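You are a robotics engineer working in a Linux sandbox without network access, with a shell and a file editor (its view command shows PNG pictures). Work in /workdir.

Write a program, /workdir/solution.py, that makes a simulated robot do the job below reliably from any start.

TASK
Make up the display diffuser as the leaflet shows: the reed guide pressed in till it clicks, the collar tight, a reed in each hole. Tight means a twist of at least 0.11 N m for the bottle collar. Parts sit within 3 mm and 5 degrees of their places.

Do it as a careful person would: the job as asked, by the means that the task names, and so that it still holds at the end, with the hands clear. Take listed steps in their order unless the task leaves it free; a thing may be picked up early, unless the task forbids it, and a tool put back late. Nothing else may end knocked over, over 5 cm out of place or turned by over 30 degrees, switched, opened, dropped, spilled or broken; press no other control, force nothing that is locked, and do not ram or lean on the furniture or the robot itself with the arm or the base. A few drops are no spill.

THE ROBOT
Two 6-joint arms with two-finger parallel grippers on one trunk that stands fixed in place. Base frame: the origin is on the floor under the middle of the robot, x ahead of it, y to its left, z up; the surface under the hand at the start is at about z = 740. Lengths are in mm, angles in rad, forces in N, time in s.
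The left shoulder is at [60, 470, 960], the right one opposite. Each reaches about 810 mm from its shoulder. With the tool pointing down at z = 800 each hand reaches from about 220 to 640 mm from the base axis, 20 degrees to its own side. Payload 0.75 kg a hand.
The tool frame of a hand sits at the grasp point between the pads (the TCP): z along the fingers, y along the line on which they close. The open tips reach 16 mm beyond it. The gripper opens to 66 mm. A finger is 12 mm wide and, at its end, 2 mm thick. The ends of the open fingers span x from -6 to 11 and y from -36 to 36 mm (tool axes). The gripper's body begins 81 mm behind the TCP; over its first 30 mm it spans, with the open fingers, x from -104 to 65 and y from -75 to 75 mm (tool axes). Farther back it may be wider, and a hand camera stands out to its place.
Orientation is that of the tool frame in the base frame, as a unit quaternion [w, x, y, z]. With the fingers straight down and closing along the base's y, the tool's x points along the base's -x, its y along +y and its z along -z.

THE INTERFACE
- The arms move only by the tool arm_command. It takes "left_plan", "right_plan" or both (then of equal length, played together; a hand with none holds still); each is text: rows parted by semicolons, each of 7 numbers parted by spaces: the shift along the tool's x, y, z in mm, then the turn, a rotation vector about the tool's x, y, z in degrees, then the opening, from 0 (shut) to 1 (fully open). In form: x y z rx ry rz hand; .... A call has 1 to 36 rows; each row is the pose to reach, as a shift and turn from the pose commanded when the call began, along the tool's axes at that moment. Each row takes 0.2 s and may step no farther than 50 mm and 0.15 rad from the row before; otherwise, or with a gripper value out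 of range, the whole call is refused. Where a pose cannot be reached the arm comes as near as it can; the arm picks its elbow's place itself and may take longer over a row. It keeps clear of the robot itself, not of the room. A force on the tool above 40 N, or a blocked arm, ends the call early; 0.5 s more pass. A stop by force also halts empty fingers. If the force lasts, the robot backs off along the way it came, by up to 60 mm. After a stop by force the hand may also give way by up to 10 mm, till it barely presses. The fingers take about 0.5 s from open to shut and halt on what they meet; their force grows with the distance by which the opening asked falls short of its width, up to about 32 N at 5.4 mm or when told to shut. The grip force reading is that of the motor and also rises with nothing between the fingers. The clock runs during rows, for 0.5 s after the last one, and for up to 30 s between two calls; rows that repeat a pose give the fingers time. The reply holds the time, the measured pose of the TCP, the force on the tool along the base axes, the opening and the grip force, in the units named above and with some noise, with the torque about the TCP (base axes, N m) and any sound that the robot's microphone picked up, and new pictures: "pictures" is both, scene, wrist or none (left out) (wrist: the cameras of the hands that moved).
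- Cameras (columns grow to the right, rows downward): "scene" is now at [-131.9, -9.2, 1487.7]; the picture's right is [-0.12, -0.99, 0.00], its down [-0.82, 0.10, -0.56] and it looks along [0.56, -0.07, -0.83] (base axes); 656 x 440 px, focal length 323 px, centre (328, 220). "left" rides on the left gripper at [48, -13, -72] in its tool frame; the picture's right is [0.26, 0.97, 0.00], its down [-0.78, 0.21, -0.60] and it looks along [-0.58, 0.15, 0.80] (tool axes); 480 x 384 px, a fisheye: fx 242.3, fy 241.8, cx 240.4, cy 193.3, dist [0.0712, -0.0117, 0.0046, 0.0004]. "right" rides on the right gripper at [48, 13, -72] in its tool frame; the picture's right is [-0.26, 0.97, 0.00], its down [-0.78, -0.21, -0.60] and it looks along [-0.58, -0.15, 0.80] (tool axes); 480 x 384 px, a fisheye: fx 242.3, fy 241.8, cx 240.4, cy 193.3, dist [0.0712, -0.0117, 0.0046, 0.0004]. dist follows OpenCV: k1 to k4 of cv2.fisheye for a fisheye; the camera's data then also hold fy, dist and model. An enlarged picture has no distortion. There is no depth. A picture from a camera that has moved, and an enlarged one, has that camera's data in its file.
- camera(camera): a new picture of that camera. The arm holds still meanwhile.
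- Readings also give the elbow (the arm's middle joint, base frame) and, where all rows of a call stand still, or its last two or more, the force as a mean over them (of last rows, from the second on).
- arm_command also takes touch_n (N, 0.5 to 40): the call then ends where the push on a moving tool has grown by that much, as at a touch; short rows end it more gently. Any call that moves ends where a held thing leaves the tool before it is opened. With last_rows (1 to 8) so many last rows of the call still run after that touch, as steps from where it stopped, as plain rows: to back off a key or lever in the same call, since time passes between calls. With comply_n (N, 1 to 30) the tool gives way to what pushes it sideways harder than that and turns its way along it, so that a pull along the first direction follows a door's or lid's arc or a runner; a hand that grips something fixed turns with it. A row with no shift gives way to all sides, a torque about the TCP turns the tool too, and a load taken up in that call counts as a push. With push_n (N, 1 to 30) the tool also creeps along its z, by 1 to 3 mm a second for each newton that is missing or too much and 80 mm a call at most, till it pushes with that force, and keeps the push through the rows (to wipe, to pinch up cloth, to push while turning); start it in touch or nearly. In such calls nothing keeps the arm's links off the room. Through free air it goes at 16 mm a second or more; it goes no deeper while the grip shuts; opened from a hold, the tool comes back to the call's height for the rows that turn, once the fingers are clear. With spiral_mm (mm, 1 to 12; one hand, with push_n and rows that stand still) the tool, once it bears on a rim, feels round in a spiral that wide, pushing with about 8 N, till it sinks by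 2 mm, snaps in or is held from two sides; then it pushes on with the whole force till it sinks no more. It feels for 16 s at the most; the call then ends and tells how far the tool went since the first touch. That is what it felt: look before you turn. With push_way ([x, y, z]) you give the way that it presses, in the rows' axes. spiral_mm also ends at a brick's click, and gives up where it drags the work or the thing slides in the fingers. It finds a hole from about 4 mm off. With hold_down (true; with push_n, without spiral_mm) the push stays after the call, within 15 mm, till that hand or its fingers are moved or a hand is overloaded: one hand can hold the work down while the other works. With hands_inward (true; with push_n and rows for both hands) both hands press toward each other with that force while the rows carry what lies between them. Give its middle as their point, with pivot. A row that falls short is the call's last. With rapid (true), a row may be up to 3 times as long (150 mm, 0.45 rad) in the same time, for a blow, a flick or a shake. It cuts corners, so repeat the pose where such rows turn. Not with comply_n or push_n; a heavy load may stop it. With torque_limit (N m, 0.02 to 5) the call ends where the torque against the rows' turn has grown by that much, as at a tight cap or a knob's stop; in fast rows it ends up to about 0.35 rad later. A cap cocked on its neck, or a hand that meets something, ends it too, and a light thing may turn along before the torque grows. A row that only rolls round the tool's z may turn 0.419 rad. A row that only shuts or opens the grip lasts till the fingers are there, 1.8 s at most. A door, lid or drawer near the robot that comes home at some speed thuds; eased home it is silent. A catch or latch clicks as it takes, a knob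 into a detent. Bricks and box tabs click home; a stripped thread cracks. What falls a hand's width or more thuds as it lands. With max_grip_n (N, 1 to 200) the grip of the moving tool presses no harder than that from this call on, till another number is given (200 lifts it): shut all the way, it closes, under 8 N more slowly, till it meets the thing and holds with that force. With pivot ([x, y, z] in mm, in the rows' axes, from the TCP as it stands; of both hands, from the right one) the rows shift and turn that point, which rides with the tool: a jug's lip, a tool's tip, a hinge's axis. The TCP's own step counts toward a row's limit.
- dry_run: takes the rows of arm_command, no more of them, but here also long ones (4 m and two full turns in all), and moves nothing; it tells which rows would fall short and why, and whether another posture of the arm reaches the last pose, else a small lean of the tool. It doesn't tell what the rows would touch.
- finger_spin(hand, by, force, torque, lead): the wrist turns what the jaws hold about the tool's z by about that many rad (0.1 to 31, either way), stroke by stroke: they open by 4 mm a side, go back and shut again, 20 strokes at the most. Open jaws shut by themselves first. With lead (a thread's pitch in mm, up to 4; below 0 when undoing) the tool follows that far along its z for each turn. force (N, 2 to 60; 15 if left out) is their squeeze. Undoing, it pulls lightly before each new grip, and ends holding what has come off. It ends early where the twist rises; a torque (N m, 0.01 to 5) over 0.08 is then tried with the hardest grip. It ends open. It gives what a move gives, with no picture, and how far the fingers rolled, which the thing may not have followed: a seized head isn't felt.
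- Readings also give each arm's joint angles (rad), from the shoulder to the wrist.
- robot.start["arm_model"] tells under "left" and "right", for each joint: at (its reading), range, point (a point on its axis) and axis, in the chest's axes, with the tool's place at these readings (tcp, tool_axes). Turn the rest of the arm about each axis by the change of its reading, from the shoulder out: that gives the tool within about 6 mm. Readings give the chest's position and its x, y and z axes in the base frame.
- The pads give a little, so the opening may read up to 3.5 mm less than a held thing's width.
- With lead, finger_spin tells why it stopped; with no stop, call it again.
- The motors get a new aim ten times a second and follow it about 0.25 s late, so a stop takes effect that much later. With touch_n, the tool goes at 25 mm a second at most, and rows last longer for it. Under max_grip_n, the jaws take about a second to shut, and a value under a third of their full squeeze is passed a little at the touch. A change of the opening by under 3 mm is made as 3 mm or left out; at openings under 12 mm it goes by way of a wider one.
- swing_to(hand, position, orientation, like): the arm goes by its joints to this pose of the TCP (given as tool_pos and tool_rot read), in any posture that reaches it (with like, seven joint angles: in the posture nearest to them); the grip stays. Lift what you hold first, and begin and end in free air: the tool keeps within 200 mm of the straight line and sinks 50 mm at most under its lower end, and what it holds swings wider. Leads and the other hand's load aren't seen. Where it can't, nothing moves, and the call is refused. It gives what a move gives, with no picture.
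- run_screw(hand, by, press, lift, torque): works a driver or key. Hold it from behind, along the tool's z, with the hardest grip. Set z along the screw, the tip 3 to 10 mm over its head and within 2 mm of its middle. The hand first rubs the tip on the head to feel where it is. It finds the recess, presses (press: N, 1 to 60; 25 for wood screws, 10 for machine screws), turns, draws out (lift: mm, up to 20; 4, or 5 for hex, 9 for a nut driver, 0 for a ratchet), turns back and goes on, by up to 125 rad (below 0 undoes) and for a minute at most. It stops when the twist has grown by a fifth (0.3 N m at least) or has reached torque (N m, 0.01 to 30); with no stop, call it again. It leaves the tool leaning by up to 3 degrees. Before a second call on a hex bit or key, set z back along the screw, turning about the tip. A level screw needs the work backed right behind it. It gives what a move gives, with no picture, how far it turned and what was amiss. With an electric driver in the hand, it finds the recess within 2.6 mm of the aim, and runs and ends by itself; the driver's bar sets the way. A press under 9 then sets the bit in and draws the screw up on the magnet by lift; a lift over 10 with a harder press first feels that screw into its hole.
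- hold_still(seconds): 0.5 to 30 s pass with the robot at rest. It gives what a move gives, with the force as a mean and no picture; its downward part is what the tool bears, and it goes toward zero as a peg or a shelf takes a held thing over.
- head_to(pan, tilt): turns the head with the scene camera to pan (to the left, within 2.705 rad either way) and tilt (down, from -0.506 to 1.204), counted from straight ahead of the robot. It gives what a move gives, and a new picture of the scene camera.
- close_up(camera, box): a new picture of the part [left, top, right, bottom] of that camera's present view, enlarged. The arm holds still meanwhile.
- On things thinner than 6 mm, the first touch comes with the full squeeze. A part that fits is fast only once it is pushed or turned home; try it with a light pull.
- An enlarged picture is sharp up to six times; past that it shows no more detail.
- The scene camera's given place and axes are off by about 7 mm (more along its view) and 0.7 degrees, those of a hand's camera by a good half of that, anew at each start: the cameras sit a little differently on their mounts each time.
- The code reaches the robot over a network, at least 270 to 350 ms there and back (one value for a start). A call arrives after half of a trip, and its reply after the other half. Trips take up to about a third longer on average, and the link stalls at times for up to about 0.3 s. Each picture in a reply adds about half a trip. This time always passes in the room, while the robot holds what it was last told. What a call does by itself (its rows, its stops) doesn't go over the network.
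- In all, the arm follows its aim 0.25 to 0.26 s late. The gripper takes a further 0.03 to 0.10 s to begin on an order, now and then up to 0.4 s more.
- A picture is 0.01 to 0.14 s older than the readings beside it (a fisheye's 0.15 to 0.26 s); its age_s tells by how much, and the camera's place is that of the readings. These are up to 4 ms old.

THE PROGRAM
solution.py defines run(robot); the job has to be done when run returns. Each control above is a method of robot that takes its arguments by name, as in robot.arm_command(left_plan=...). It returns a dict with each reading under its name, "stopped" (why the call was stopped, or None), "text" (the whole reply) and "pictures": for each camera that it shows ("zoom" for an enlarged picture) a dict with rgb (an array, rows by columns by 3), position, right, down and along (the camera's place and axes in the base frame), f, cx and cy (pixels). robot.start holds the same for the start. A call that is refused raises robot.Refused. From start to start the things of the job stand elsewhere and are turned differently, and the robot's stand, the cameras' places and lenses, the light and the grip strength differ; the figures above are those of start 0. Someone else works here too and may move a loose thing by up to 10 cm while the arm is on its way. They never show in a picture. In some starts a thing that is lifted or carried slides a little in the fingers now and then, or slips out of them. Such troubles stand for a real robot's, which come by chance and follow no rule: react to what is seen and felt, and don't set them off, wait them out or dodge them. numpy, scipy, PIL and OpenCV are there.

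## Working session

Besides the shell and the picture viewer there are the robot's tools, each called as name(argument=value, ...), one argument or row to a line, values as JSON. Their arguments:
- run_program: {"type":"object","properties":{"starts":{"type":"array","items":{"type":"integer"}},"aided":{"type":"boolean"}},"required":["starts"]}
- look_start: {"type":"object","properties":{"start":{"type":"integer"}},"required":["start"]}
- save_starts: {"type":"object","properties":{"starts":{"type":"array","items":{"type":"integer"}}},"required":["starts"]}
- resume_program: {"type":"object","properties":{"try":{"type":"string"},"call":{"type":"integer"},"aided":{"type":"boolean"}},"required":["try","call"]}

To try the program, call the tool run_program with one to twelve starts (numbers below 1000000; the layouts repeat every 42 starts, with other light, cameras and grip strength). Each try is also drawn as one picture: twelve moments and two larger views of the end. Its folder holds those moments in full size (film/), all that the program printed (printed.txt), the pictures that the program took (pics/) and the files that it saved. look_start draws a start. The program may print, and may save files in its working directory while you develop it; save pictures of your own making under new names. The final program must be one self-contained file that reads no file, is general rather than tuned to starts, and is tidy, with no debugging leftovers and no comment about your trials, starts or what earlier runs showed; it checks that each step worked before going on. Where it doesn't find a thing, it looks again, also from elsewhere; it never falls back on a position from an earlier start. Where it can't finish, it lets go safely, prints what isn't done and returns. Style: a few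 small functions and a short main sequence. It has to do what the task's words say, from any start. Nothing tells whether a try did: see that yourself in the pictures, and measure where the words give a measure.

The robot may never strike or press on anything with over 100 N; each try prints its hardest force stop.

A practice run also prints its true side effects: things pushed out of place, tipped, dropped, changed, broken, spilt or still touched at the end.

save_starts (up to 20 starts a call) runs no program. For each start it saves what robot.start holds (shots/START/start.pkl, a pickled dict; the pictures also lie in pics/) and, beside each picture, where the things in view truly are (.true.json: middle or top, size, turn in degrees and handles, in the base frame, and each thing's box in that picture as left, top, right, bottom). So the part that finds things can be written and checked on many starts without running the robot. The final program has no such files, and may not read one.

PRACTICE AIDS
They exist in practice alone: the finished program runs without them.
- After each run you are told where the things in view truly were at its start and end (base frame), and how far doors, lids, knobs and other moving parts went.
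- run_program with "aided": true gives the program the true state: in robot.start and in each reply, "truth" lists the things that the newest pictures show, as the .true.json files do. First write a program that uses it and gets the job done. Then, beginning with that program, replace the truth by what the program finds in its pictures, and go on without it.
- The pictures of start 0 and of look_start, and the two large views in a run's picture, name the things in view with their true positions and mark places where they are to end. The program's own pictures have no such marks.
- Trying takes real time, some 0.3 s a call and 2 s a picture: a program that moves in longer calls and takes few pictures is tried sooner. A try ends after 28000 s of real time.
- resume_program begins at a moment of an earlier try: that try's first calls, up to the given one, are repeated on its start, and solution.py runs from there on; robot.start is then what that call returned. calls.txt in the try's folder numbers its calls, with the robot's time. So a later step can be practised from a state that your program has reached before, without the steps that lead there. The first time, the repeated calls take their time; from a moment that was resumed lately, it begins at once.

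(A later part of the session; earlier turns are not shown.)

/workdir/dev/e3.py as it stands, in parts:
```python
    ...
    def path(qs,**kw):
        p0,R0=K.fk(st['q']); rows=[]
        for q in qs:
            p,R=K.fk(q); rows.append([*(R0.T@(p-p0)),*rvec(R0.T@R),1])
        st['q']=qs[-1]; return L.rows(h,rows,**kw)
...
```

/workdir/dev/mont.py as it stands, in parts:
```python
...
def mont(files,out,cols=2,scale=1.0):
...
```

```bash
cd /workdir; cat src/p3_board.py src/p4_parts.py
```

```text
# ---------------------------------------------------------------- the board

TABLE, FELT, PLINTH_TOP = 740.0, 749.0, 773.0
FELT_HALF, PLINTH_HALF, PLINTH_AT = np.array([90.2, 305.5]), np.array([45.0, 60.0]), np.array([10.0, 20.0])
RECESS_RADIUS, RECESS_FLOOR = 28.9, 756.0


class Board:
    """The parts board with the plinth on it: the yardstick for every camera and arm."""

    def __init__(self, centre, yaw):
        self.centre, self.R = np.r_[centre, 0], turn(yaw * UP)
        self.seat = self.at(*PLINTH_AT, RECESS_FLOOR)

    def at(self, x, y, z):
        return self.centre + self.R @ [x, y, z]

    def corners(self, middle, half, z):
        return [self.at(*(middle + half * signs), z) for signs in ((-1, -1), (1, -1), (1, 1), (-1, 1))]

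    def outline(self, eye):
        """The edges between felt and wood, each with the wood on its left."""
        felt, top = self.corners(0, FELT_HALF, FELT), self.corners(PLINTH_AT, PLINTH_HALF, PLINTH_TOP)
        pieces = [line(felt[i], felt[i - 1], (80, 24)[i % 2]) for i in range(4)]
        for a, b in zip(np.roll(top, 1, 0), top):
            drop = (PLINTH_TOP - FELT) * UP * (np.cross(b - a, UP) @ (eye - a) > 0)
            pieces.append(line(a - drop, b - drop, 24))
        return joined(pieces)

    def rough_axes(self, view, span):
        """The camera's axes, turned by up to span, that put wood and felt on their sides of the outline."""
        points, tangents = self.outline(view.p)
        warm = np.pad(np.where(view.hidden, np.nan, view.warmth()), 1, constant_values=np.nan)
        sweep = np.arange(-span, span, 2.5 / view.f[0])
        turns = np.stack(np.meshgrid(sweep, sweep, np.arange(-span, span + 0.01, span / 2)), -1).reshape(-1, 3) @ view.R.T
        on, beside = (view.project((p - view.p) @ turn(turns) + view.p) for p in (points, points + np.cross(UP, tangents)))
        wood, felt = (np.clip(np.rint(on + k * unit(beside - on)).astype(int) + 1, 0, view.size + 1) for k in (3, -3))
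        step = warm[wood[..., 1], wood[..., 0]] - warm[felt[..., 1], felt[..., 0]]
        return turn(turns[np.nansum(np.clip(step, -0.15, 0.15), 1).argmax()]) @ view.R

    def place_camera(self, views, reaches):
        """The pose at which the camera of these views sees the board as they do."""
        eye = views[0].p
        points, tangents = joined([self.outline(eye), circle(self.at(*PLINTH_AT, PLINTH_TOP), RECESS_RADIUS, 48)])
        fit = Fit(eye, np.eye(3), 0, 0, None)
        for shown, rounds in (([view.in_warmth() for view in views], reaches), (views, (2, 2))):
            fit = fit_edges(shown, lambda _: (points - eye, tangents), fit.p, fit.R, [10] * 3 + [0.05] * 3, rounds)
        return fit._replace(p=eye + (eye - fit.p) @ fit.R, R=fit.R.T @ views[0].R)


def find_board(view):
    """Match the board's pattern of felt and wood to a map of the table top."""
    cell = 4.0
    x, y = np.meshgrid(np.arange(50, 850, cell), np.arange(-750, 750, cell), indexing='ij')
    pixels = view.project(np.stack([x, y, 0 * x + FELT], -1))
    warm, seen = view.sample(view.warmth(), pixels), view.shows(pixels)
    warm = np.clip(warm - np.percentile(warm[seen], 60) + 0.08, -0.08, 0.08) * seen
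    near = np.stack(np.meshgrid(np.arange(-50, 51), np.arange(-90, 91), indexing='ij'), -1) * cell
    best = []
    for yaw in np.radians(np.arange(-20, 21, 2)):
        local = near @ turn(yaw * UP)[:2, :2]
        past = np.max(np.abs(local) - FELT_HALF, -1)
        pattern = np.sign(past) * (np.abs(past) < 16) + 0.3 * np.all(np.abs(local - PLINTH_AT) < PLINTH_HALF, -1)
        match = cv2.filter2D(warm.astype(np.float32), -1, pattern, borderType=cv2.BORDER_CONSTANT)
        best.append((match.max(), x.flat[match.argmax()], y.flat[match.argmax()], yaw))
    _, *centre, yaw = max(best)
    return Board(centre, yaw)


class Scene:
    """The camera on the head, placed by the board."""

    def __init__(self, robot):
        self.robot = robot
        self.view = View(robot.camera(camera='scene')['pictures']['scene']).without_robot()
        self.board = find_board(self.view)
        self.view.R = self.board.rough_axes(self.view, 0.02)
        views = [self.picture(self.board.at(0, y, FELT), 120) for y in (-220, 0, 220)]
        fit = self.board.place_camera(views, (12, 8, 5, 4, 3))
        if fit.support < 0.6:
            raise Failed('the parts board is not to be seen')
        self.view = self.view.placed(fit.p, fit.R)

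    def picture(self, around=None, radius=None):
        if around is None:
            view = View(self.robot.camera(camera='scene')['pictures']['scene'])
        else:
            view = close_up(self.robot, 'scene', self.view, around, radius)
        return view.placed(self.view.p, self.view.R)

# ---------------------------------------------------------------- the round parts

class Shape:
    """A turned part, given by the corners (radius, height, sharp) of its section, counter-clockwise."""

    def __init__(self, name, corners):
        corners = np.array(corners, float)
        self.name, self.height, self.radius = name, corners[:, 1].max(), corners[:, 0].max()
        self.section, self.sharp = corners[:, :2] - [0, self.height / 2], corners[:, 2] > 0
        self.sides = np.roll(self.section, -1, 0) - self.section
        self.outward = unit(self.sides)[:, ::-1] * [1, -1]
        self.solid = np.zeros((1000, 400), np.uint8)
        cv2.fillPoly(self.solid, [np.int32(10 * self.section + [0, 500])], 1)
        self.solid = cv2.erode(self.solid, np.ones((3, 3)))
        self.corners = self.rings(16)[0].reshape(-1, 3)

    def holds(self, points):
        rows, columns = np.clip(10 * points[..., 2] + 500, 0, 999), np.minimum(10 * length(points[..., :2]), 399)
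        return self.solid[rows.astype(int), columns.astype(int)] > 0

    def rings(self, count):
        """Points and tangents round every corner of the section."""
        out, tangents = circle([0, 0, 0], 1, count)
        points = self.section[:, None, :1] * out + self.section[:, None, 1:] * UP
        return points, np.broadcast_to(tangents, points.shape), out

    def edges(self, eye):
        """The outline and the sharp corners that an eye sees; all in the part's own frame."""
        points, tangents, out = self.rings(40)
        normals = self.outward[:, None, :1] * out + self.outward[:, None, 1:] * UP
        after, before = (np.sum(n * (eye - points), -1) > 0 for n in (normals, np.roll(normals, 1, 0)))
        shown = ((after != before) | (after & self.sharp[:, None])) & (self.section[:, :1] > 0)
        pieces = [(points[shown], tangents[shown])]
        for (r, z), (dr, dz), (nr, nz) in zip(self.section, self.sides, self.outward):
            graze = (r * nr - nz * (eye[2] - z)) / (nr * length(eye[:2]) + 1e-9)
            for swing in (1, -1) if nr > 0.1 and abs(graze) < 1 and np.hypot(dr, dz) > 2 else ():
                way = heading(bearing(eye) + swing * np.arccos(graze))
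                pieces.append(line(r * way + z * UP, (r + dr) * way + (z + dz) * UP, int(8 * np.hypot(dr, dz) / self.radius) + 1))
        points, tangents = joined(pieces)
        sight = points[:, None] + unit(eye - points)[:, None] * np.geomspace(0.7, 2.5 * self.radius, 40)[:, None]
        free = ~self.holds(sight).any(1)
        return points[free], tangents[free]


BOTTLE = Shape('bottle', [(0, 0, 0), (27, 0, 0), (28, 1.5, 0), (28, 17.4, 1), (28, 41.8, 1), (28, 56.2, 0), (23.2, 64.2, 0),
                          (16, 69, 1), (16, 86, 1), (13.6, 86, 1), (13.6, 40, 0), (0, 40, 0)])
GUIDE = Shape('reed guide', [(0, 7, 0), (11.1, 7, 1), (11.1, 0, 1), (11.9, 0, 1), (12.6, 7, 1), (15, 7, 1), (15, 15, 1),
                             (0, 15, 0)])
COLLAR = Shape('collar', [(17, 0, 1), (21, 0, 1), (21, 23.3, 0), (20.3, 24, 1), (14, 24, 1), (13.2, 23.2, 0), (13.2, 22, 0),
                          (17, 22, 0)])


class Plinth:
    """The block with the round recess; its frame lies in the middle of the recess's floor."""

    name, radius = 'plinth', 75.0
    corners = box((-45, 45), (-60, 60), (-7, 17))

    @staticmethod
    def edges(eye):
        top = np.array([(-45, -60, 17), (45, -60, 17), (45, 60, 17), (-45, 60, 17)])
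        pieces = [circle(17 * UP, 28.9, 48)]
        for a, b in zip(np.roll(top, 1, 0), top):
            pieces.append(line(a, b, 24))
            if np.cross(b - a, UP) @ unit(eye - a) > 0.15:
                pieces += [line(a - 24 * UP, b - 24 * UP, 16), line(a, a - 24 * UP, 5), line(b, b - 24 * UP, 5)]
        return joined(pieces)


class Reed:
    """A thin rod; its frame lies in the middle."""

    name, radius, height = 'reed', 1.5, 200.0
    corners = box((-1.5, 1.5), (-1.5, 1.5), (-100, 100))

    @staticmethod
    def edges(eye):
        side = 1.5 * unit(np.cross(UP, eye))
        return joined([line(k * side - 100 * UP, k * side + 100 * UP, 100) for k in (1, -1)] +
                      [line(z * UP - 0.7 * side, z * UP + 0.7 * side, 5) for z in (100, -100)])


class Mouth:
    """The top of the closed bottle: the collar's ring and the guide's five holes, from the middle of the guide's face."""

    name, radius = 'holes', 21.0
    holes = circle([0, 0, 0], 8.5, 5)[0]
    corners = COLLAR.corners - 10 * UP

    @staticmethod
    def edges(eye):
        points, tangents = COLLAR.edges(eye + 10 * UP)
        return joined([(points - 10 * UP, tangents)] + [circle(hole, 3.5, 24) for hole in Mouth.holes])
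```

```bash
cd /workdir; cat dev/mk.sh dev/hook.py dev/e5.py dev/util.py dev/e12.py dev/lib.py
```

```text
#!/bin/bash
cd /workdir; f=""; for e in "$@"; do f="$f dev/$e.py"; done
cat src/p*.py dev/hook.py $f > solution.py; python3 -m py_compile solution.py

import pickle, time, io, os
np.set_printoptions(precision=2, suppress=True, linewidth=200)
class Recorder:
    def __init__(s, robot):
        s.r=robot; s.start=robot.start; s.Refused=robot.Refused; s.log=[('start',{},dict(robot.start))]; s.truth={}; s.t=0; s.n=0; s.reeds=[]; s.note(robot.start)
    def note(s,r):
        s.t=r.get('time',s.t)
        if r.get('truth'): s.lasttruth=r['truth']; s.reeds=[o for o in r['truth'] if o['name']=='diffuser reed']
        for o in r.get('truth') or []: s.truth[o['name']]=o
    def __getattr__(s,name):
        def f(**kw):
            r=getattr(s.r,name)(**kw); s.n+=1; s.log.append((name,kw,dict(r))); s.note(r); return r
        return f
    def mark(s,tag,**kw): s.log.append(('mark',{'tag':tag},kw))
    def save(s): pickle.dump(s.log,open('log.pkl','wb'))
    def keep(s,name,obj):
        G=globals()
        class P(pickle.Pickler):
            def persistent_id(_,o):
                if o is s: return 'robot'
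                if isinstance(o,(type,Shape)) :
                    for k,v in G.items():
                        if v is o and (isinstance(o,Shape) or o.__module__==G['__name__']): return k
            def reducer_override(_,o):
                if not isinstance(o,(type,Shape,Recorder,tuple)) and type(o).__module__==G['__name__'] and hasattr(o,'__dict__') and not callable(o): return (object.__new__,(type(o),),o.__dict__)
                return NotImplemented
        with open('state_%s.pkl'%name,'wb') as f: P(f).dump((s.n,s.truth,obj))
        print('KEPT',name,'at call',s.n,'t',s.t)
    def load(s,path):
        G=globals()
        class U(pickle.Unpickler):
            def persistent_load(_,k): return s if k=='robot' else G[k]
        s.n,s.truth,obj=U(open(path,'rb')).load(); return obj
def viewing(arm, target, distance, R):
    sweet = unit([-0.30, 0.1*arm.side, 0.95])
    return target - np.asarray(distance)[...,None] * (R @ sweet) - R @ arm.mount[0]
def within(q): return np.all((q>LOWEST+0.05)&(q<HIGHEST-0.05),-1)
def park(arm):
    arm.swing(arm.joints(arm.shoulder+[250,0,90], facing(0,0), np.zeros(6)))
def calibrate(arm, board):
    swing,pitch,roll,along,dist=grid([-.6,0,.6],[-.3,0,.3,.6],[-.9,0,.9],[-100,0,100],[230,320])
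    target=board.seat+along[:,None]*board.R[:,1]
    R=facing(bearing(target-arm.shoulder)+swing,pitch,roll+swing); p=viewing(arm,target,dist,R)
    q=arm.joints(p,R,np.zeros(6))
    ok=within(q)&(p[:,2]>900)&(p[:,0]<board.centre[0]+110)&(p[:,1]*arm.side>-200)&(q[:,2]<2.3)&(q[:,4]>0.5)&(p[:,0]>260)
    q=q[ok]; w=np.array([3,2,2,1.5,1.5,0.7]); gap=1/(0.01+length((q-q.mean(0))*w)); print(len(q))
    for k in range(8):
        i=gap.argmax(); arm.swing(q[i]); p0=arm.pose()[0]; arm.look(board,0.11)
        d=length((q-q[i])*w); gap=d if k==0 else np.minimum(gap,d)
    e=arm.errors; print(np.degrees(e[:12]),e[12:18],np.degrees(e[18:]))
def setup(robot,hands=('left',)):
    T={o['name']:o for o in robot.start['truth']}
    arms={h:Arm(robot,h) for h in('left','right')}
    for a in arms.values(): park(a)
    scene=Scene(robot); B=np.array(robot.truth['diffuser parts board']['centre'][:2]); print('board',scene.board.centre[:2]-B)
    scene.view.p=scene.view.p+np.r_[B-scene.board.centre[:2],0]; scene.board=Board(B,0)
    robot.mark('scene',p=scene.view.p,R=scene.view.R)
    for a in map(arms.get,hands):
        calibrate(a,scene.board)
        for w in ():
            a.grip(w); a.rest(); v=a.picture(); z=a.picture(a.pose()[0]+a.pose()[1]@[0,0,16],45)
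            robot.mark('fingers',hand=a.name,width=a.width,pose=a.pose(),cam=a.camera_pose(),errors=a.errors,mount=a.mount)
        a.grip(66)
        park(a)
    return arms,scene
def say(a,tag):
    r=a.reply; h=a.name; p,R=a.pose()
    extra=[l for l in r['text'].split('\n') if not l.startswith(('left_','right_','time','chest','head','left joints','right joints'))]
    print('%6.1f'%r['time'],tag,p,'tilt',np.degrees(R[:2,2]),'roll %.2f'%a.q[5],'F',a.force,'T',r[h+'_wrist_torque'],'w',a.width,'g',r[h+'_grip_force'],[e[:260] for e in extra])
def fitb(robot,views,body,spread,reaches,tag=''):
    f=fit_edges(views,body.shape.edges,body.p,body.R,spread,reaches)
    robot.mark('fit',views=[(v.index,v.p,v.R,np.packbits(v.hidden)) for v in views],name=body.shape.name,p=f.p,R=f.R,tag2=tag)
    return Body(body.shape,f.p,f.R),f.support
def snap(robot,cam,c,r):
    v=cam.picture(c,r); v.index=len(robot.log)-1; return v
def gap(robot,a,scene,held,target,rad=75,others=()):
    """held part's pose with both views anchored on the target"""
    a.rest(); p,R=a.pose(); part=Body(held.shape,p+R@held.p,R@held.R); views=[]; sh=[]
    for cam in (scene,a):
        v=snap(robot,cam,(part.p+target.p)/2,rad).without(a.solids())
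        t,s=fitb(robot,[v.without([part.hull(),*others])],target,[2,2,1,.002,.002,.01],(8,5,3,2,2),'anchor'); sh.append(t.p-target.p)
        views.append(v.placed(v.p-sh[-1],v.R))
    part2,s=fitb(robot,views,Body(part.shape,part.p-sh[1],part.R),[2,2,2,.03,.03,.03],(8,5,3,2,2),'held')
    print('  gap: anchors',*sh,'part',part2.p-target.p,np.degrees(part2.axis[:2]),'%.2f'%s)
    return Body(part.shape,(part2.p+sh[1]-p)@R,R.T@part2.R),Body(target.shape,target.p+sh[1],target.R)
def grab(robot,a,b,S,name,dz,roll=0,back=2.5):
    while True:
        c=np.array(robot.truth[name]['centre']); R=facing(bearing(c-a.shoulder),0,roll); off=dz*UP-back*R[:,0]; top=c[2]+S.height/2+16+25
        a.swing(a.joints(np.r_[c[:2],950],R)); a.glide(np.r_[c[:2],top],R); a.rest()
        part,s=fitb(robot,[snap(robot,a,c,1.25*np.hypot(S.radius,S.height/2)).without(a.solids()[:2])],Body(S,c),[3,3,1,.01,.01,.01],(16,10,6,3,2,2),'before'); g=part.p+off
        a.glide(g+10*UP,R); a.poise(g,R,within=1); say(a,'at')
        a.grip(0); a.rest(); say(a,'shut'); p,R1=a.pose(); held=Body(S,(part.p-p)@R1,R1.T@part.R); held.p[1]=0
        a.glide(np.r_[g[:2],g[2]+40],R) and a.glide(np.r_[g[:2],910],R); a.rest(); say(a,'lifted')
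        if a.width>10: return held
        a.grip(66); a.glide(np.r_[g[:2],950],R); robot.camera(camera='scene')
def pose_for(a,held,point,local,roll=0):
    R=facing(bearing(point-a.shoulder),0,roll); R=turn_onto(R@held.axis,UP)@R
    return point-R@held.at(local),R
def T(robot,*names): return [(robot.truth[n]['centre'],robot.truth[n]['yaw'],robot.truth[n]['tilt']) for n in names]
def tr(a):
    if a.trace: print('   poise',np.round(np.array(a.trace)@turn(a.q[0]*UP),1).tolist())
    a.trace=[]
def hang(r,held,point):
    p=point
    for k in range(3):
        R=facing(bearing(p-r.shoulder-r.errors[12:15]),np.pi/2); R=turn_onto(R@held.axis,-UP)@R; p=point-R@held.at(100*UP)
    return p,R
def mouth_of(robot,views,m,spread=(2,2,1,.005,.005,.05)):
    v=views[-1]; best=min((v.sample(v.rgb.max(2),v.project(m.p-1*UP+Mouth.holes@turn(y*UP).T)).astype(float).sum(),y) for y in np.radians(np.arange(0,72,3)))
    return fitb(robot,views,Body(Mouth,m.p,turn(best[1]*UP)),spread,(10,6,4,3,2,2),'mouth')
def run(robot):
    robot=Recorder(robot)
    try:
        arms,scene,plinth,bottle,held=robot.load('/workdir/runs/022_start0/state_reedheld.pkl'); a=arms['left']; r=arms['right']; b=scene.board; top=plinth.p+94*UP
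        R=facing(-np.pi/2,0.3); eye=top-200*heading(-np.pi/2)+150*UP; a.swing(a.joints(eye-R@a.mount[0],R)); a.rest(); print(a.pose()[0],a.q)
        vs=[snap(robot,scene,top,25),snap(robot,a,top,25)]
        m,s=mouth_of(robot,vs,Body(Mouth,top)); print(m.p,m.axis,s)
        for v in vs: print(fitb(robot,[v],m,[2,2,.01,.001,.001,.001],(5,3,2,2),'one')[0].p)
        hole=m.at(Mouth.holes[0]); out=unit(hole-m.p)
        p,R=hang(r,held,hole+25*UP+40*out); q=r.joints(p,R,np.zeros(6)); print(q,r.q)
        r.follow(r.aims([r.joints(*hang(r,held,hole+60*UP-120*R[:,2]),np.zeros(6)),q])); r.rest(); say(r,'beside'); scene.picture(); a.picture()
        def measure(held):
            r.rest(); p,R1=r.pose(); reed=Body(Reed,p+R1@held.p,R1@held.R); c=reed.at(70*UP); print('tip was',reed.at(100*UP)-hole)
            reed,s=fitb(robot,[snap(robot,scene,c,60),snap(robot,a,c,60)],reed,[3,3,3,.02,.02,.02],(16,10,6,3,2,2),'reed'); print('tip',reed.at(100*UP)-hole,reed.axis,s)
            return Body(Reed,(reed.p-p)@R1,R1.T@reed.R)
        held=measure(held)
        p,R=hang(r,held,hole+8*UP); r.glide(p+15*UP,R); r.poise(p,R,held.at(100*UP)); tr(r); held=measure(held)
        robot.keep('reedover',(arms,scene,plinth,m,held))
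        p,R=hang(r,held,hole+4*UP); r.poise(p,R,held.at(100*UP)); tr(r); print(r.feel(-14*UP)); say(r,'in'); held=measure(held)
        print(r.feel(-55*UP,step=4,lag=4)); say(r,'deep'); r.grip(14); r.rest(); say(r,'open'); p,R=r.pose(); r.glide(p+40*UP-20*R[:,2],R); scene.picture(top+20*UP,120); a.picture(top+20*UP,120); print(robot.reeds)
        robot.keep('reed1',(arms,scene,plinth,m,held))
    finally: robot.save()
import glob,pickle,json,time,sys,os
sys.path.insert(0,'/workdir/dev')
for _f in sorted(glob.glob('/workdir/src/p*.py')): exec(compile(open(_f).read(),_f,'exec'))
from PIL import Image
from mont import mont
np.set_printoptions(precision=2, suppress=True, linewidth=200)
def loadlog(n): return pickle.load(open(f'/workdir/runs/{n}/log.pkl','rb'))
def shot(n): return pickle.load(open(f'/workdir/shots/{n}/start.pkl','rb'))
def truth(n):
    T={}
    for f in glob.glob(f'/workdir/shots/{n}/pics/*.true.json'):
        for o in json.load(open(f))['things']: T[o['name']]=o
    return T
def draw(view,P,z=2,col=(0,255,0),im=None,r=14):
    if im is None: im=cv2.resize(view.rgb,None,fx=z,fy=z,interpolation=cv2.INTER_CUBIC)
    for u in view.project(np.asarray(P,float).reshape(-1,3)):
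        if np.abs(u).max()<5000: cv2.circle(im,tuple(np.int32(((u+.5)*z-.5)*16)),r,col,-1,cv2.LINE_AA,4)
    return im
COL=[(200,0,0),(0,140,0),(0,0,220),(200,120,0),(150,0,150),(0,150,150),(0,0,0)]
def plot(series,title='',w=500,h=300,lines=False):
    im=np.full((h,w,3),255,np.uint8); S=[(np.asarray(x,float),np.asarray(y,float)) for x,y in series if len(x)]
    X=np.concatenate([s[0] for s in S]); Y=np.concatenate([s[1] for s in S]); x0,x1,y0,y1=X.min(),X.max()+1e-9,Y.min(),Y.max()+1e-9
    f=lambda x,y:np.int32(np.column_stack([45+(x-x0)/(x1-x0)*(w-55),h-20-(y-y0)/(y1-y0)*(h-40)]))
    for t in np.linspace(0,1,5):
        u=f(np.array([x0+t*(x1-x0)]),np.array([y0+t*(y1-y0)]))[0]; cv2.line(im,(45,u[1]),(w,u[1]),(225,)*3); cv2.line(im,(u[0],20),(u[0],h-20),(225,)*3)
        cv2.putText(im,'%.3g'%(y0+t*(y1-y0)),(0,u[1]+4),0,.38,(0,0,0)); cv2.putText(im,'%.4g'%(x0+t*(x1-x0)),(u[0]-25,h-5),0,.38,(0,0,0))
    for k,(x,y) in enumerate(S):
        P=f(x,y)
        if lines: cv2.polylines(im,[P],False,COL[k%7],1,cv2.LINE_AA)
        else:
            for u in P: cv2.circle(im,tuple(u),2,COL[k%7],-1)
    cv2.putText(im,title,(60,14),0,.45,(0,0,0)); return im
```

```bash
cd /workdir; ls start0 start0/pics pics; ls runs/002_start0 runs/002_start0/pics | head -60; cat shots/0/pics/000_scene.true.json | head -150; ls /tmp/*.png
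```

```text
pics:

start0:
pics

start0/pics:
000_left.json
000_left.png
000_right.json
000_right.png
000_scene.json
000_scene.png
runs/002_start0:
calls.txt
film
film.png
pics
printed.txt
solution.py

runs/002_start0/pics:
000_left.json
000_left.png
000_right.json
000_right.png
000_scene.json
000_scene.png
001_zoom.json
001_zoom.png
002_zoom.json
002_zoom.png
003_zoom.json
003_zoom.png
004_zoom.json
004_zoom.png
005_zoom.json
005_zoom.png
{"time_s": 0.0, "things": [{"name": "diffuser bottle", "centre": [420.0, 200.0, 792.0], "size": [56.0, 56.0, 86.0], "yaw": -90.0, "tilt": 0, "foot_top_z": [749.0, 835.0], "box": [214, 187, 240, 219]}, {"name": "diffuser reed", "centre": [336.0, -140.0, 762.0], "size": [3.0, 3.0, 200.0], "yaw": -180.0, "tilt": 90, "foot_top_z": [760.0, 763.0], "box": [319, 218, 392, 226]}, {"name": "diffuser reed", "centre": [358.0, -140.0, 762.0], "size": [3.0, 3.0, 200.0], "yaw": -180.0, "tilt": 90, "foot_top_z": [760.0, 763.0], "box": [318, 212, 390, 220]}, {"name": "diffuser reed", "centre": [380.0, -140.0, 762.0], "size": [3.0, 3.0, 200.0], "yaw": -180.0, "tilt": 90, "foot_top_z": [760.0, 763.0], "box": [317, 205, 389, 213]}, {"name": "diffuser reed", "centre": [402.0, -140.0, 762.0], "size": [3.0, 3.0, 200.0], "yaw": -180.0, "tilt": 90, "foot_top_z": [760.0, 763.0], "box": [316, 199, 387, 206]}, {"name": "diffuser reed", "centre": [424.0, -140.0, 762.0], "size": [3.0, 3.0, 200.0], "yaw": -180.0, "tilt": 90, "foot_top_z": [760.0, 763.0], "box": [316, 193, 385, 200]}, {"name": "reed guide", "centre": [355.0, 200.0, 756.0], "size": [30.0, 29.0, 15.0], "yaw": -56.0, "tilt": 0, "foot_top_z": [749.0, 764.0], "box": [222, 223, 234, 234]}, {"name": "bottle collar", "centre": [411.0, 271.0, 761.0], "size": [42.0, 42.0, 24.0], "yaw": 16.0, "tilt": 0, "foot_top_z":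 [749.0, 773.0], "box": [193, 205, 212, 222]}, {"name": "diffuser parts board", "centre": [380.0, 50.0, 751.0], "size": [620.0, 190.0, 23.0], "yaw": -90.0, "tilt": 0, "foot_top_z": [740.0, 763.0], "box": [164, 183, 402, 261]}, {"name": "teak plinth", "centre": [390.0, 70.0, 761.0], "size": [120.0, 90.0, 24.0], "yaw": -90.0, "tilt": 0, "foot_top_z": [749.0, 773.0], "box": [254, 196, 300, 231]}]}/tmp/lay0.png
/tmp/lay12.png
/tmp/lay18.png
/tmp/lay6.png
/tmp/m.png
/tmp/m2.png
```

View /workdir/start0/pics/000_scene.png

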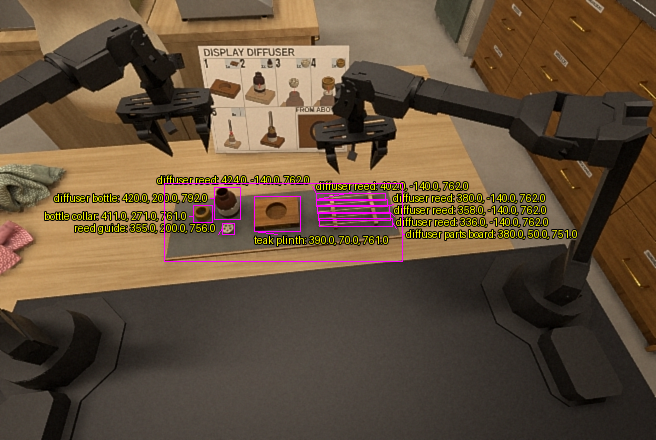

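```bash
cd /workdir; cat runs/002_start0/calls.txt; ls runs/003_start0/pics | head -50; cat dev/mont.py; python3 dev/mont.py 3 0.8 runs/002_start0/pics/00[1-5]_zoom.png
```

```text
1 0.2 s close_up
2 0.8 s close_up
3 1.3 s close_up
4 1.9 s close_up
5 2.5 s close_up
000_left.json
000_left.png
000_right.json
000_right.png
000_scene.json
000_scene.png
096_scene.json
096_scene.png
097_right.json
097_right.png
098_zoom.json
098_zoom.png
100_scene.json
100_scene.png
101_right.json
101_right.png
102_zoom.json
102_zoom.png
import sys,numpy as np
from PIL import Image, ImageDraw
def mont(files,out,cols=2,scale=1.0):
    ims=[Image.open(f).convert('RGB') if isinstance(f,str) else Image.fromarray(f) for f in files]
    if scale!=1: ims=[i.resize((int(i.width*scale),int(i.height*scale)),Image.LANCZOS) for i in ims]
    w=max(i.width for i in ims);h=max(i.height for i in ims)
    rows=(len(ims)+cols-1)//cols
    M=Image.new('RGB',(w*cols,h*rows))
    for k,i in enumerate(ims):
        M.paste(i,((k%cols)*w,(k//cols)*h))
        ImageDraw.Draw(M).text(((k%cols)*w+3,(k//cols)*h+3),files[k].split('/')[-1] if isinstance(files[k],str) else str(k),fill=(0,255,255))
    M.save(out)
if __name__=='__main__':
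    mont(sys.argv[3:],'/tmp/m.png',int(sys.argv[1]),float(sys.argv[2]))
```

View /tmp/m.png

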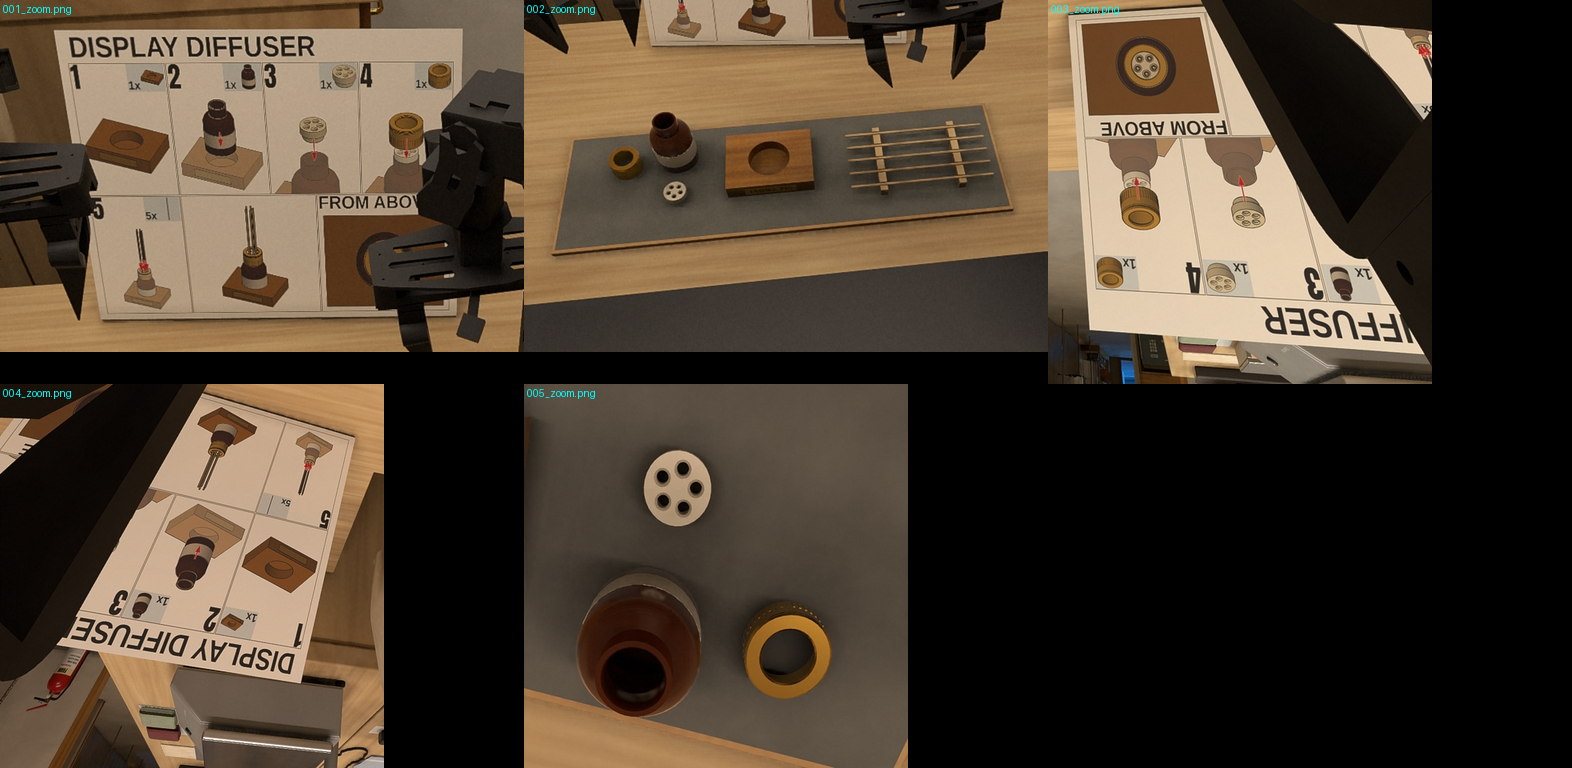

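```bash
cd /workdir; cat runs/023_start0/printed.txt; cat dev/calls.py dev/seen.py; tail -50 runs/023_start0/calls.txt; ls runs/023_start0/pics runs/023_start0/film
```

```text
[402.79 207.28 944.24] [-0.55  0.23  1.7  -0.23  1.1   1.13]
[388.99  73.54 850.97] [ 0. -0.  1.] 0.5440677966101695
[388.83  73.68 850.97]
[389.03  73.44 850.97]
[ 1.01  0.49  1.51  0.05 -0.46 -0.02] [ 0.69 -0.    1.73  0.05  1.39  2.26]
 836.8 beside [ 413.73  100.94 1068.42] tilt [30.19 48.7 ] roll -0.01 F [-2.5 -3.9 -0.2] T [0.11, -0.02, 0.02] w 2.2 g 32.9 []
tip was [25.37 29.63 24.38]
tip [25.68 28.5  18.64] [-0.01 -0.01 -1.  ] 0.5375
   poise [[-1.5, 0.1, -2.8], [0.3, 0.8, 0.4], [0.9, -0.2, -0.5], [-1.0, 0.4, 0.1], [-0.3, -0.2, 0.1]]
tip was [-0.11 -0.36  7.62]
tip [ 0.4  -0.75  6.11] [ 0.01  0.   -1.  ] 0.5
KEPT reedover at call 615 t 855.1
   poise [[-1.1, 1.7, -2.4], [0.2, -0.9, 0.9], [0.1, -0.8, -0.2], [1.0, -0.6, -0.4], [-0.6, 0.4, -0.0]]
False
 877.4 in [ 388.14   70.32 1044.42] tilt [29.95 48.84] roll -0.01 F [-0.3 -1.   3.5] T [-0.07, 0.14, 0.0] w 2.2 g 32.3 []
tip was [ 0.18  0.46 -6.7 ]
tip [ 0.08  0.4  -8.6 ] [-0.    0.01 -1.  ] 0.5909090909090909
False
 882.6 deep [ 387.82   70.65 1044.23] tilt [29.86 48.87] roll -0.01 F [-0.3  0.7  6.4] T [-0.09, 0.06, 0.0] w 2.2 g 31.8 []
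 885.5 open [ 387.83   70.71 1033.93] tilt [29.87 48.89] roll -0.01 F [-0.5 -0.3  0.7] T [0.1, -0.03, -0.02] w 14.2 g 0.0 []
[{'name': 'diffuser reed', 'centre': [394.0, 76.0, 858.0], 'size': [3.0, 3.0, 200.0], 'yaw': 65.0, 'tilt': 11, 'foot_top_z': [760.0, 957.0]}, {'name': 'diffuser reed', 'centre': [358.0, -140.0, 762.0], 'size': [3.0, 3.0, 200.0], 'yaw': 180.0, 'tilt': 90, 'foot_top_z': [760.0, 763.0]}, {'name': 'diffuser reed', 'centre': [380.0, -140.0, 762.0], 'size': [3.0, 3.0, 200.0], 'yaw': 180.0, 'tilt': 90, 'foot_top_z': [760.0, 763.0]}, {'name': 'diffuser reed', 'centre': [402.0, -140.0, 762.0], 'size': [3.0, 3.0, 200.0], 'yaw': 180.0, 'tilt': 90, 'foot_top_z': [760.0, 763.0]}, {'name': 'diffuser reed', 'centre': [424.0, -140.0, 762.0], 'size': [3.0, 3.0, 200.0], 'yaw': 180.0, 'tilt': 90, 'foot_top_z': [760.0, 763.0]}]
KEPT reed1 at call 639 t 887.2
from lib import *
log=loadlog(sys.argv[1]); t0,t1=float(sys.argv[2]),float(sys.argv[3]); h=sys.argv[4] if len(sys.argv)>4 else 'left'; k=0
for n,kw,r in log[1:]:
    if n=='mark': continue
    k+=1
    if t0<=r.get('time',-1)<=t1:
        extra=[l for l in r['text'].split('\n') if not l.startswith(('left_','right_','time','chest','head','left joints','right joints'))]
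        print(k,r['time'],n,{a:b for a,b in kw.items() if 'plan' not in a and a not in('position','orientation','like','box')},r[h+'_tool_pos'],'F',r[h+'_contact_force'],'T',r[h+'_wrist_torque'],'w',r[h+'_gripper_width'],r[h+'_grip_force'],r['stopped'] or '',extra or '')
from lib import *
SH={s.name:s for s in(BOTTLE,GUIDE,COLLAR,Plinth,Reed,Mouth)}
log=loadlog(sys.argv[1]); ims=[]; sel=eval('np.s_[%s]'%sys.argv[2]) if len(sys.argv)>2 else np.s_[:]; k=0
fits=[r for n,kw,r in log if n=='mark' and kw['tag']=='fit']; print(len(fits))
for r in np.array(fits)[sel]:
    for i,p,R,hid in r['views']:
        v=View(list(log[i][2]['pictures'].values())[0]).placed(p,R); S=SH[r['name']]
        im=draw(v,S.edges((v.p-r['p'])@r['R'])[0]@r['R'].T+r['p'],1,r=16); im[np.unpackbits(hid)[:im.size//3].reshape(im.shape[:2])>0,2]=110
        cv2.putText(im,r['tag2'],(30,20),0,.6,(255,255,0)); ims.append(im)
mont(ims,'/tmp/m.png',4,0.75)
590 812.4 s arm_command
591 812.8 s camera
592 816.9 s arm_command
593 817.3 s camera
594 819.0 s swing_to
595 820.4 s hold_still
596 820.9 s close_up
597 821.5 s close_up
598 826.7 s arm_command
599 831.6 s arm_command
600 835.3 s arm_command
601 836.8 s hold_still
602 837.1 s camera
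603 837.7 s camera
604 839.2 s hold_still
605 839.6 s close_up
606 840.2 s close_up
607 842.7 s arm_command
608 844.8 s arm_command
609 847.1 s arm_command
610 849.2 s arm_command
611 851.5 s arm_command
612 853.6 s arm_command
613 855.1 s hold_still
614 855.5 s close_up
615 856.0 s close_up
616 858.4 s arm_command
617 860.7 s arm_command
618 862.8 s arm_command
619 865.1 s arm_command
620 867.2 s arm_command
621 868.4 s arm_command
622 869.5 s arm_command
623 870.6 s arm_command
624 871.8 s arm_command
625 873.0 s arm_command
626 874.0 s arm_command
627 875.2 s arm_command
628 876.3 s arm_command
629 877.4 s arm_command
630 878.8 s hold_still
631 879.2 s close_up
632 879.8 s close_up
633 881.3 s arm_command
634 882.6 s arm_command
635 884.0 s arm_command
636 885.5 s hold_still
637 887.2 s arm_command
638 887.6 s close_up
639 888.2 s close_up
runs/023_start0/film:
00_776s.png
01_776s.png
02_817s.png
03_817s.png
04_817s.png
05_837s.png
06_837s.png
07_881s.png
08_881s.png
09_881s.png
10_889s.png
11_889s.png

runs/023_start0/pics:
656_scene.json
656_scene.png
659_zoom.json
659_zoom.png
660_zoom.json
660_zoom.png
665_scene.json
665_scene.png
666_left.json
666_left.png
668_zoom.json
668_zoom.png
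669_zoom.json
669_zoom.png
677_zoom.json
677_zoom.png
678_zoom.json
678_zoom.png
694_zoom.json
694_zoom.png
695_zoom.json
695_zoom.png
702_zoom.json
702_zoom.png
703_zoom.json
703_zoom.png
```

View /workdir/runs/023_start0/film.png

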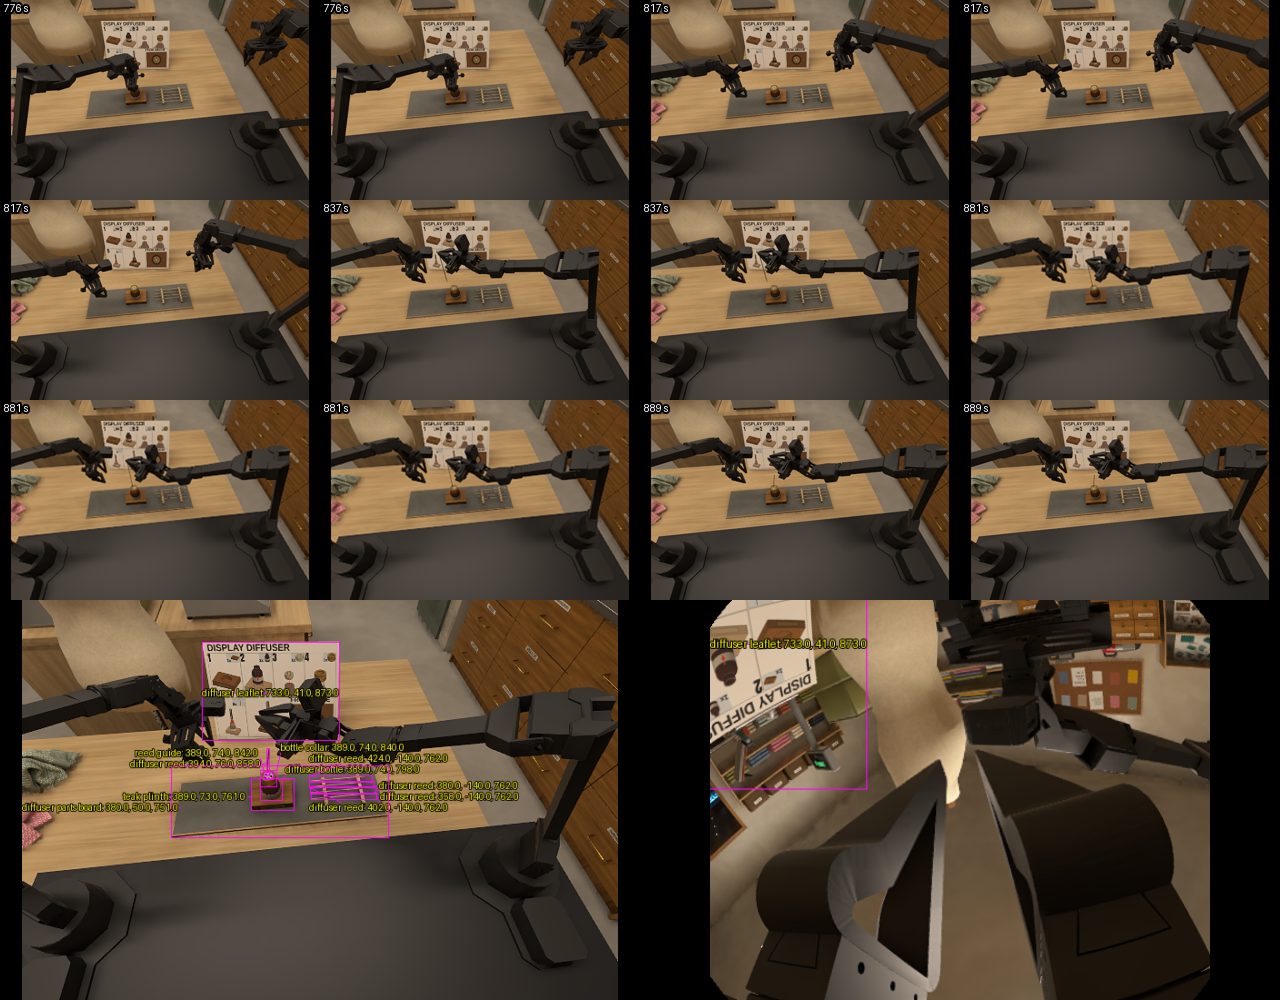

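```bash
cd /workdir; python3 - <<'E'
import sys; sys.path.insert(0,'dev')
from lib import *
ims=[]
for n in (677,678,694,695):
    im=np.array(Image.open(f'runs/023_start0/pics/{n}_zoom.png').convert('RGB')); print(im.shape)
    h,w=im.shape[:2]; c=im[h//2-10:h//2+170,w//2-90:w//2+90]
    ims.append(cv2.resize(c,None,fx=3,fy=3,interpolation=cv2.INTER_CUBIC)); ims.append(im)
mont(ims,'/tmp/m.png',4,0.8)
E
```

```text
(440, 656, 3)
(480, 480, 3)
(440, 656, 3)
(480, 480, 3)
```

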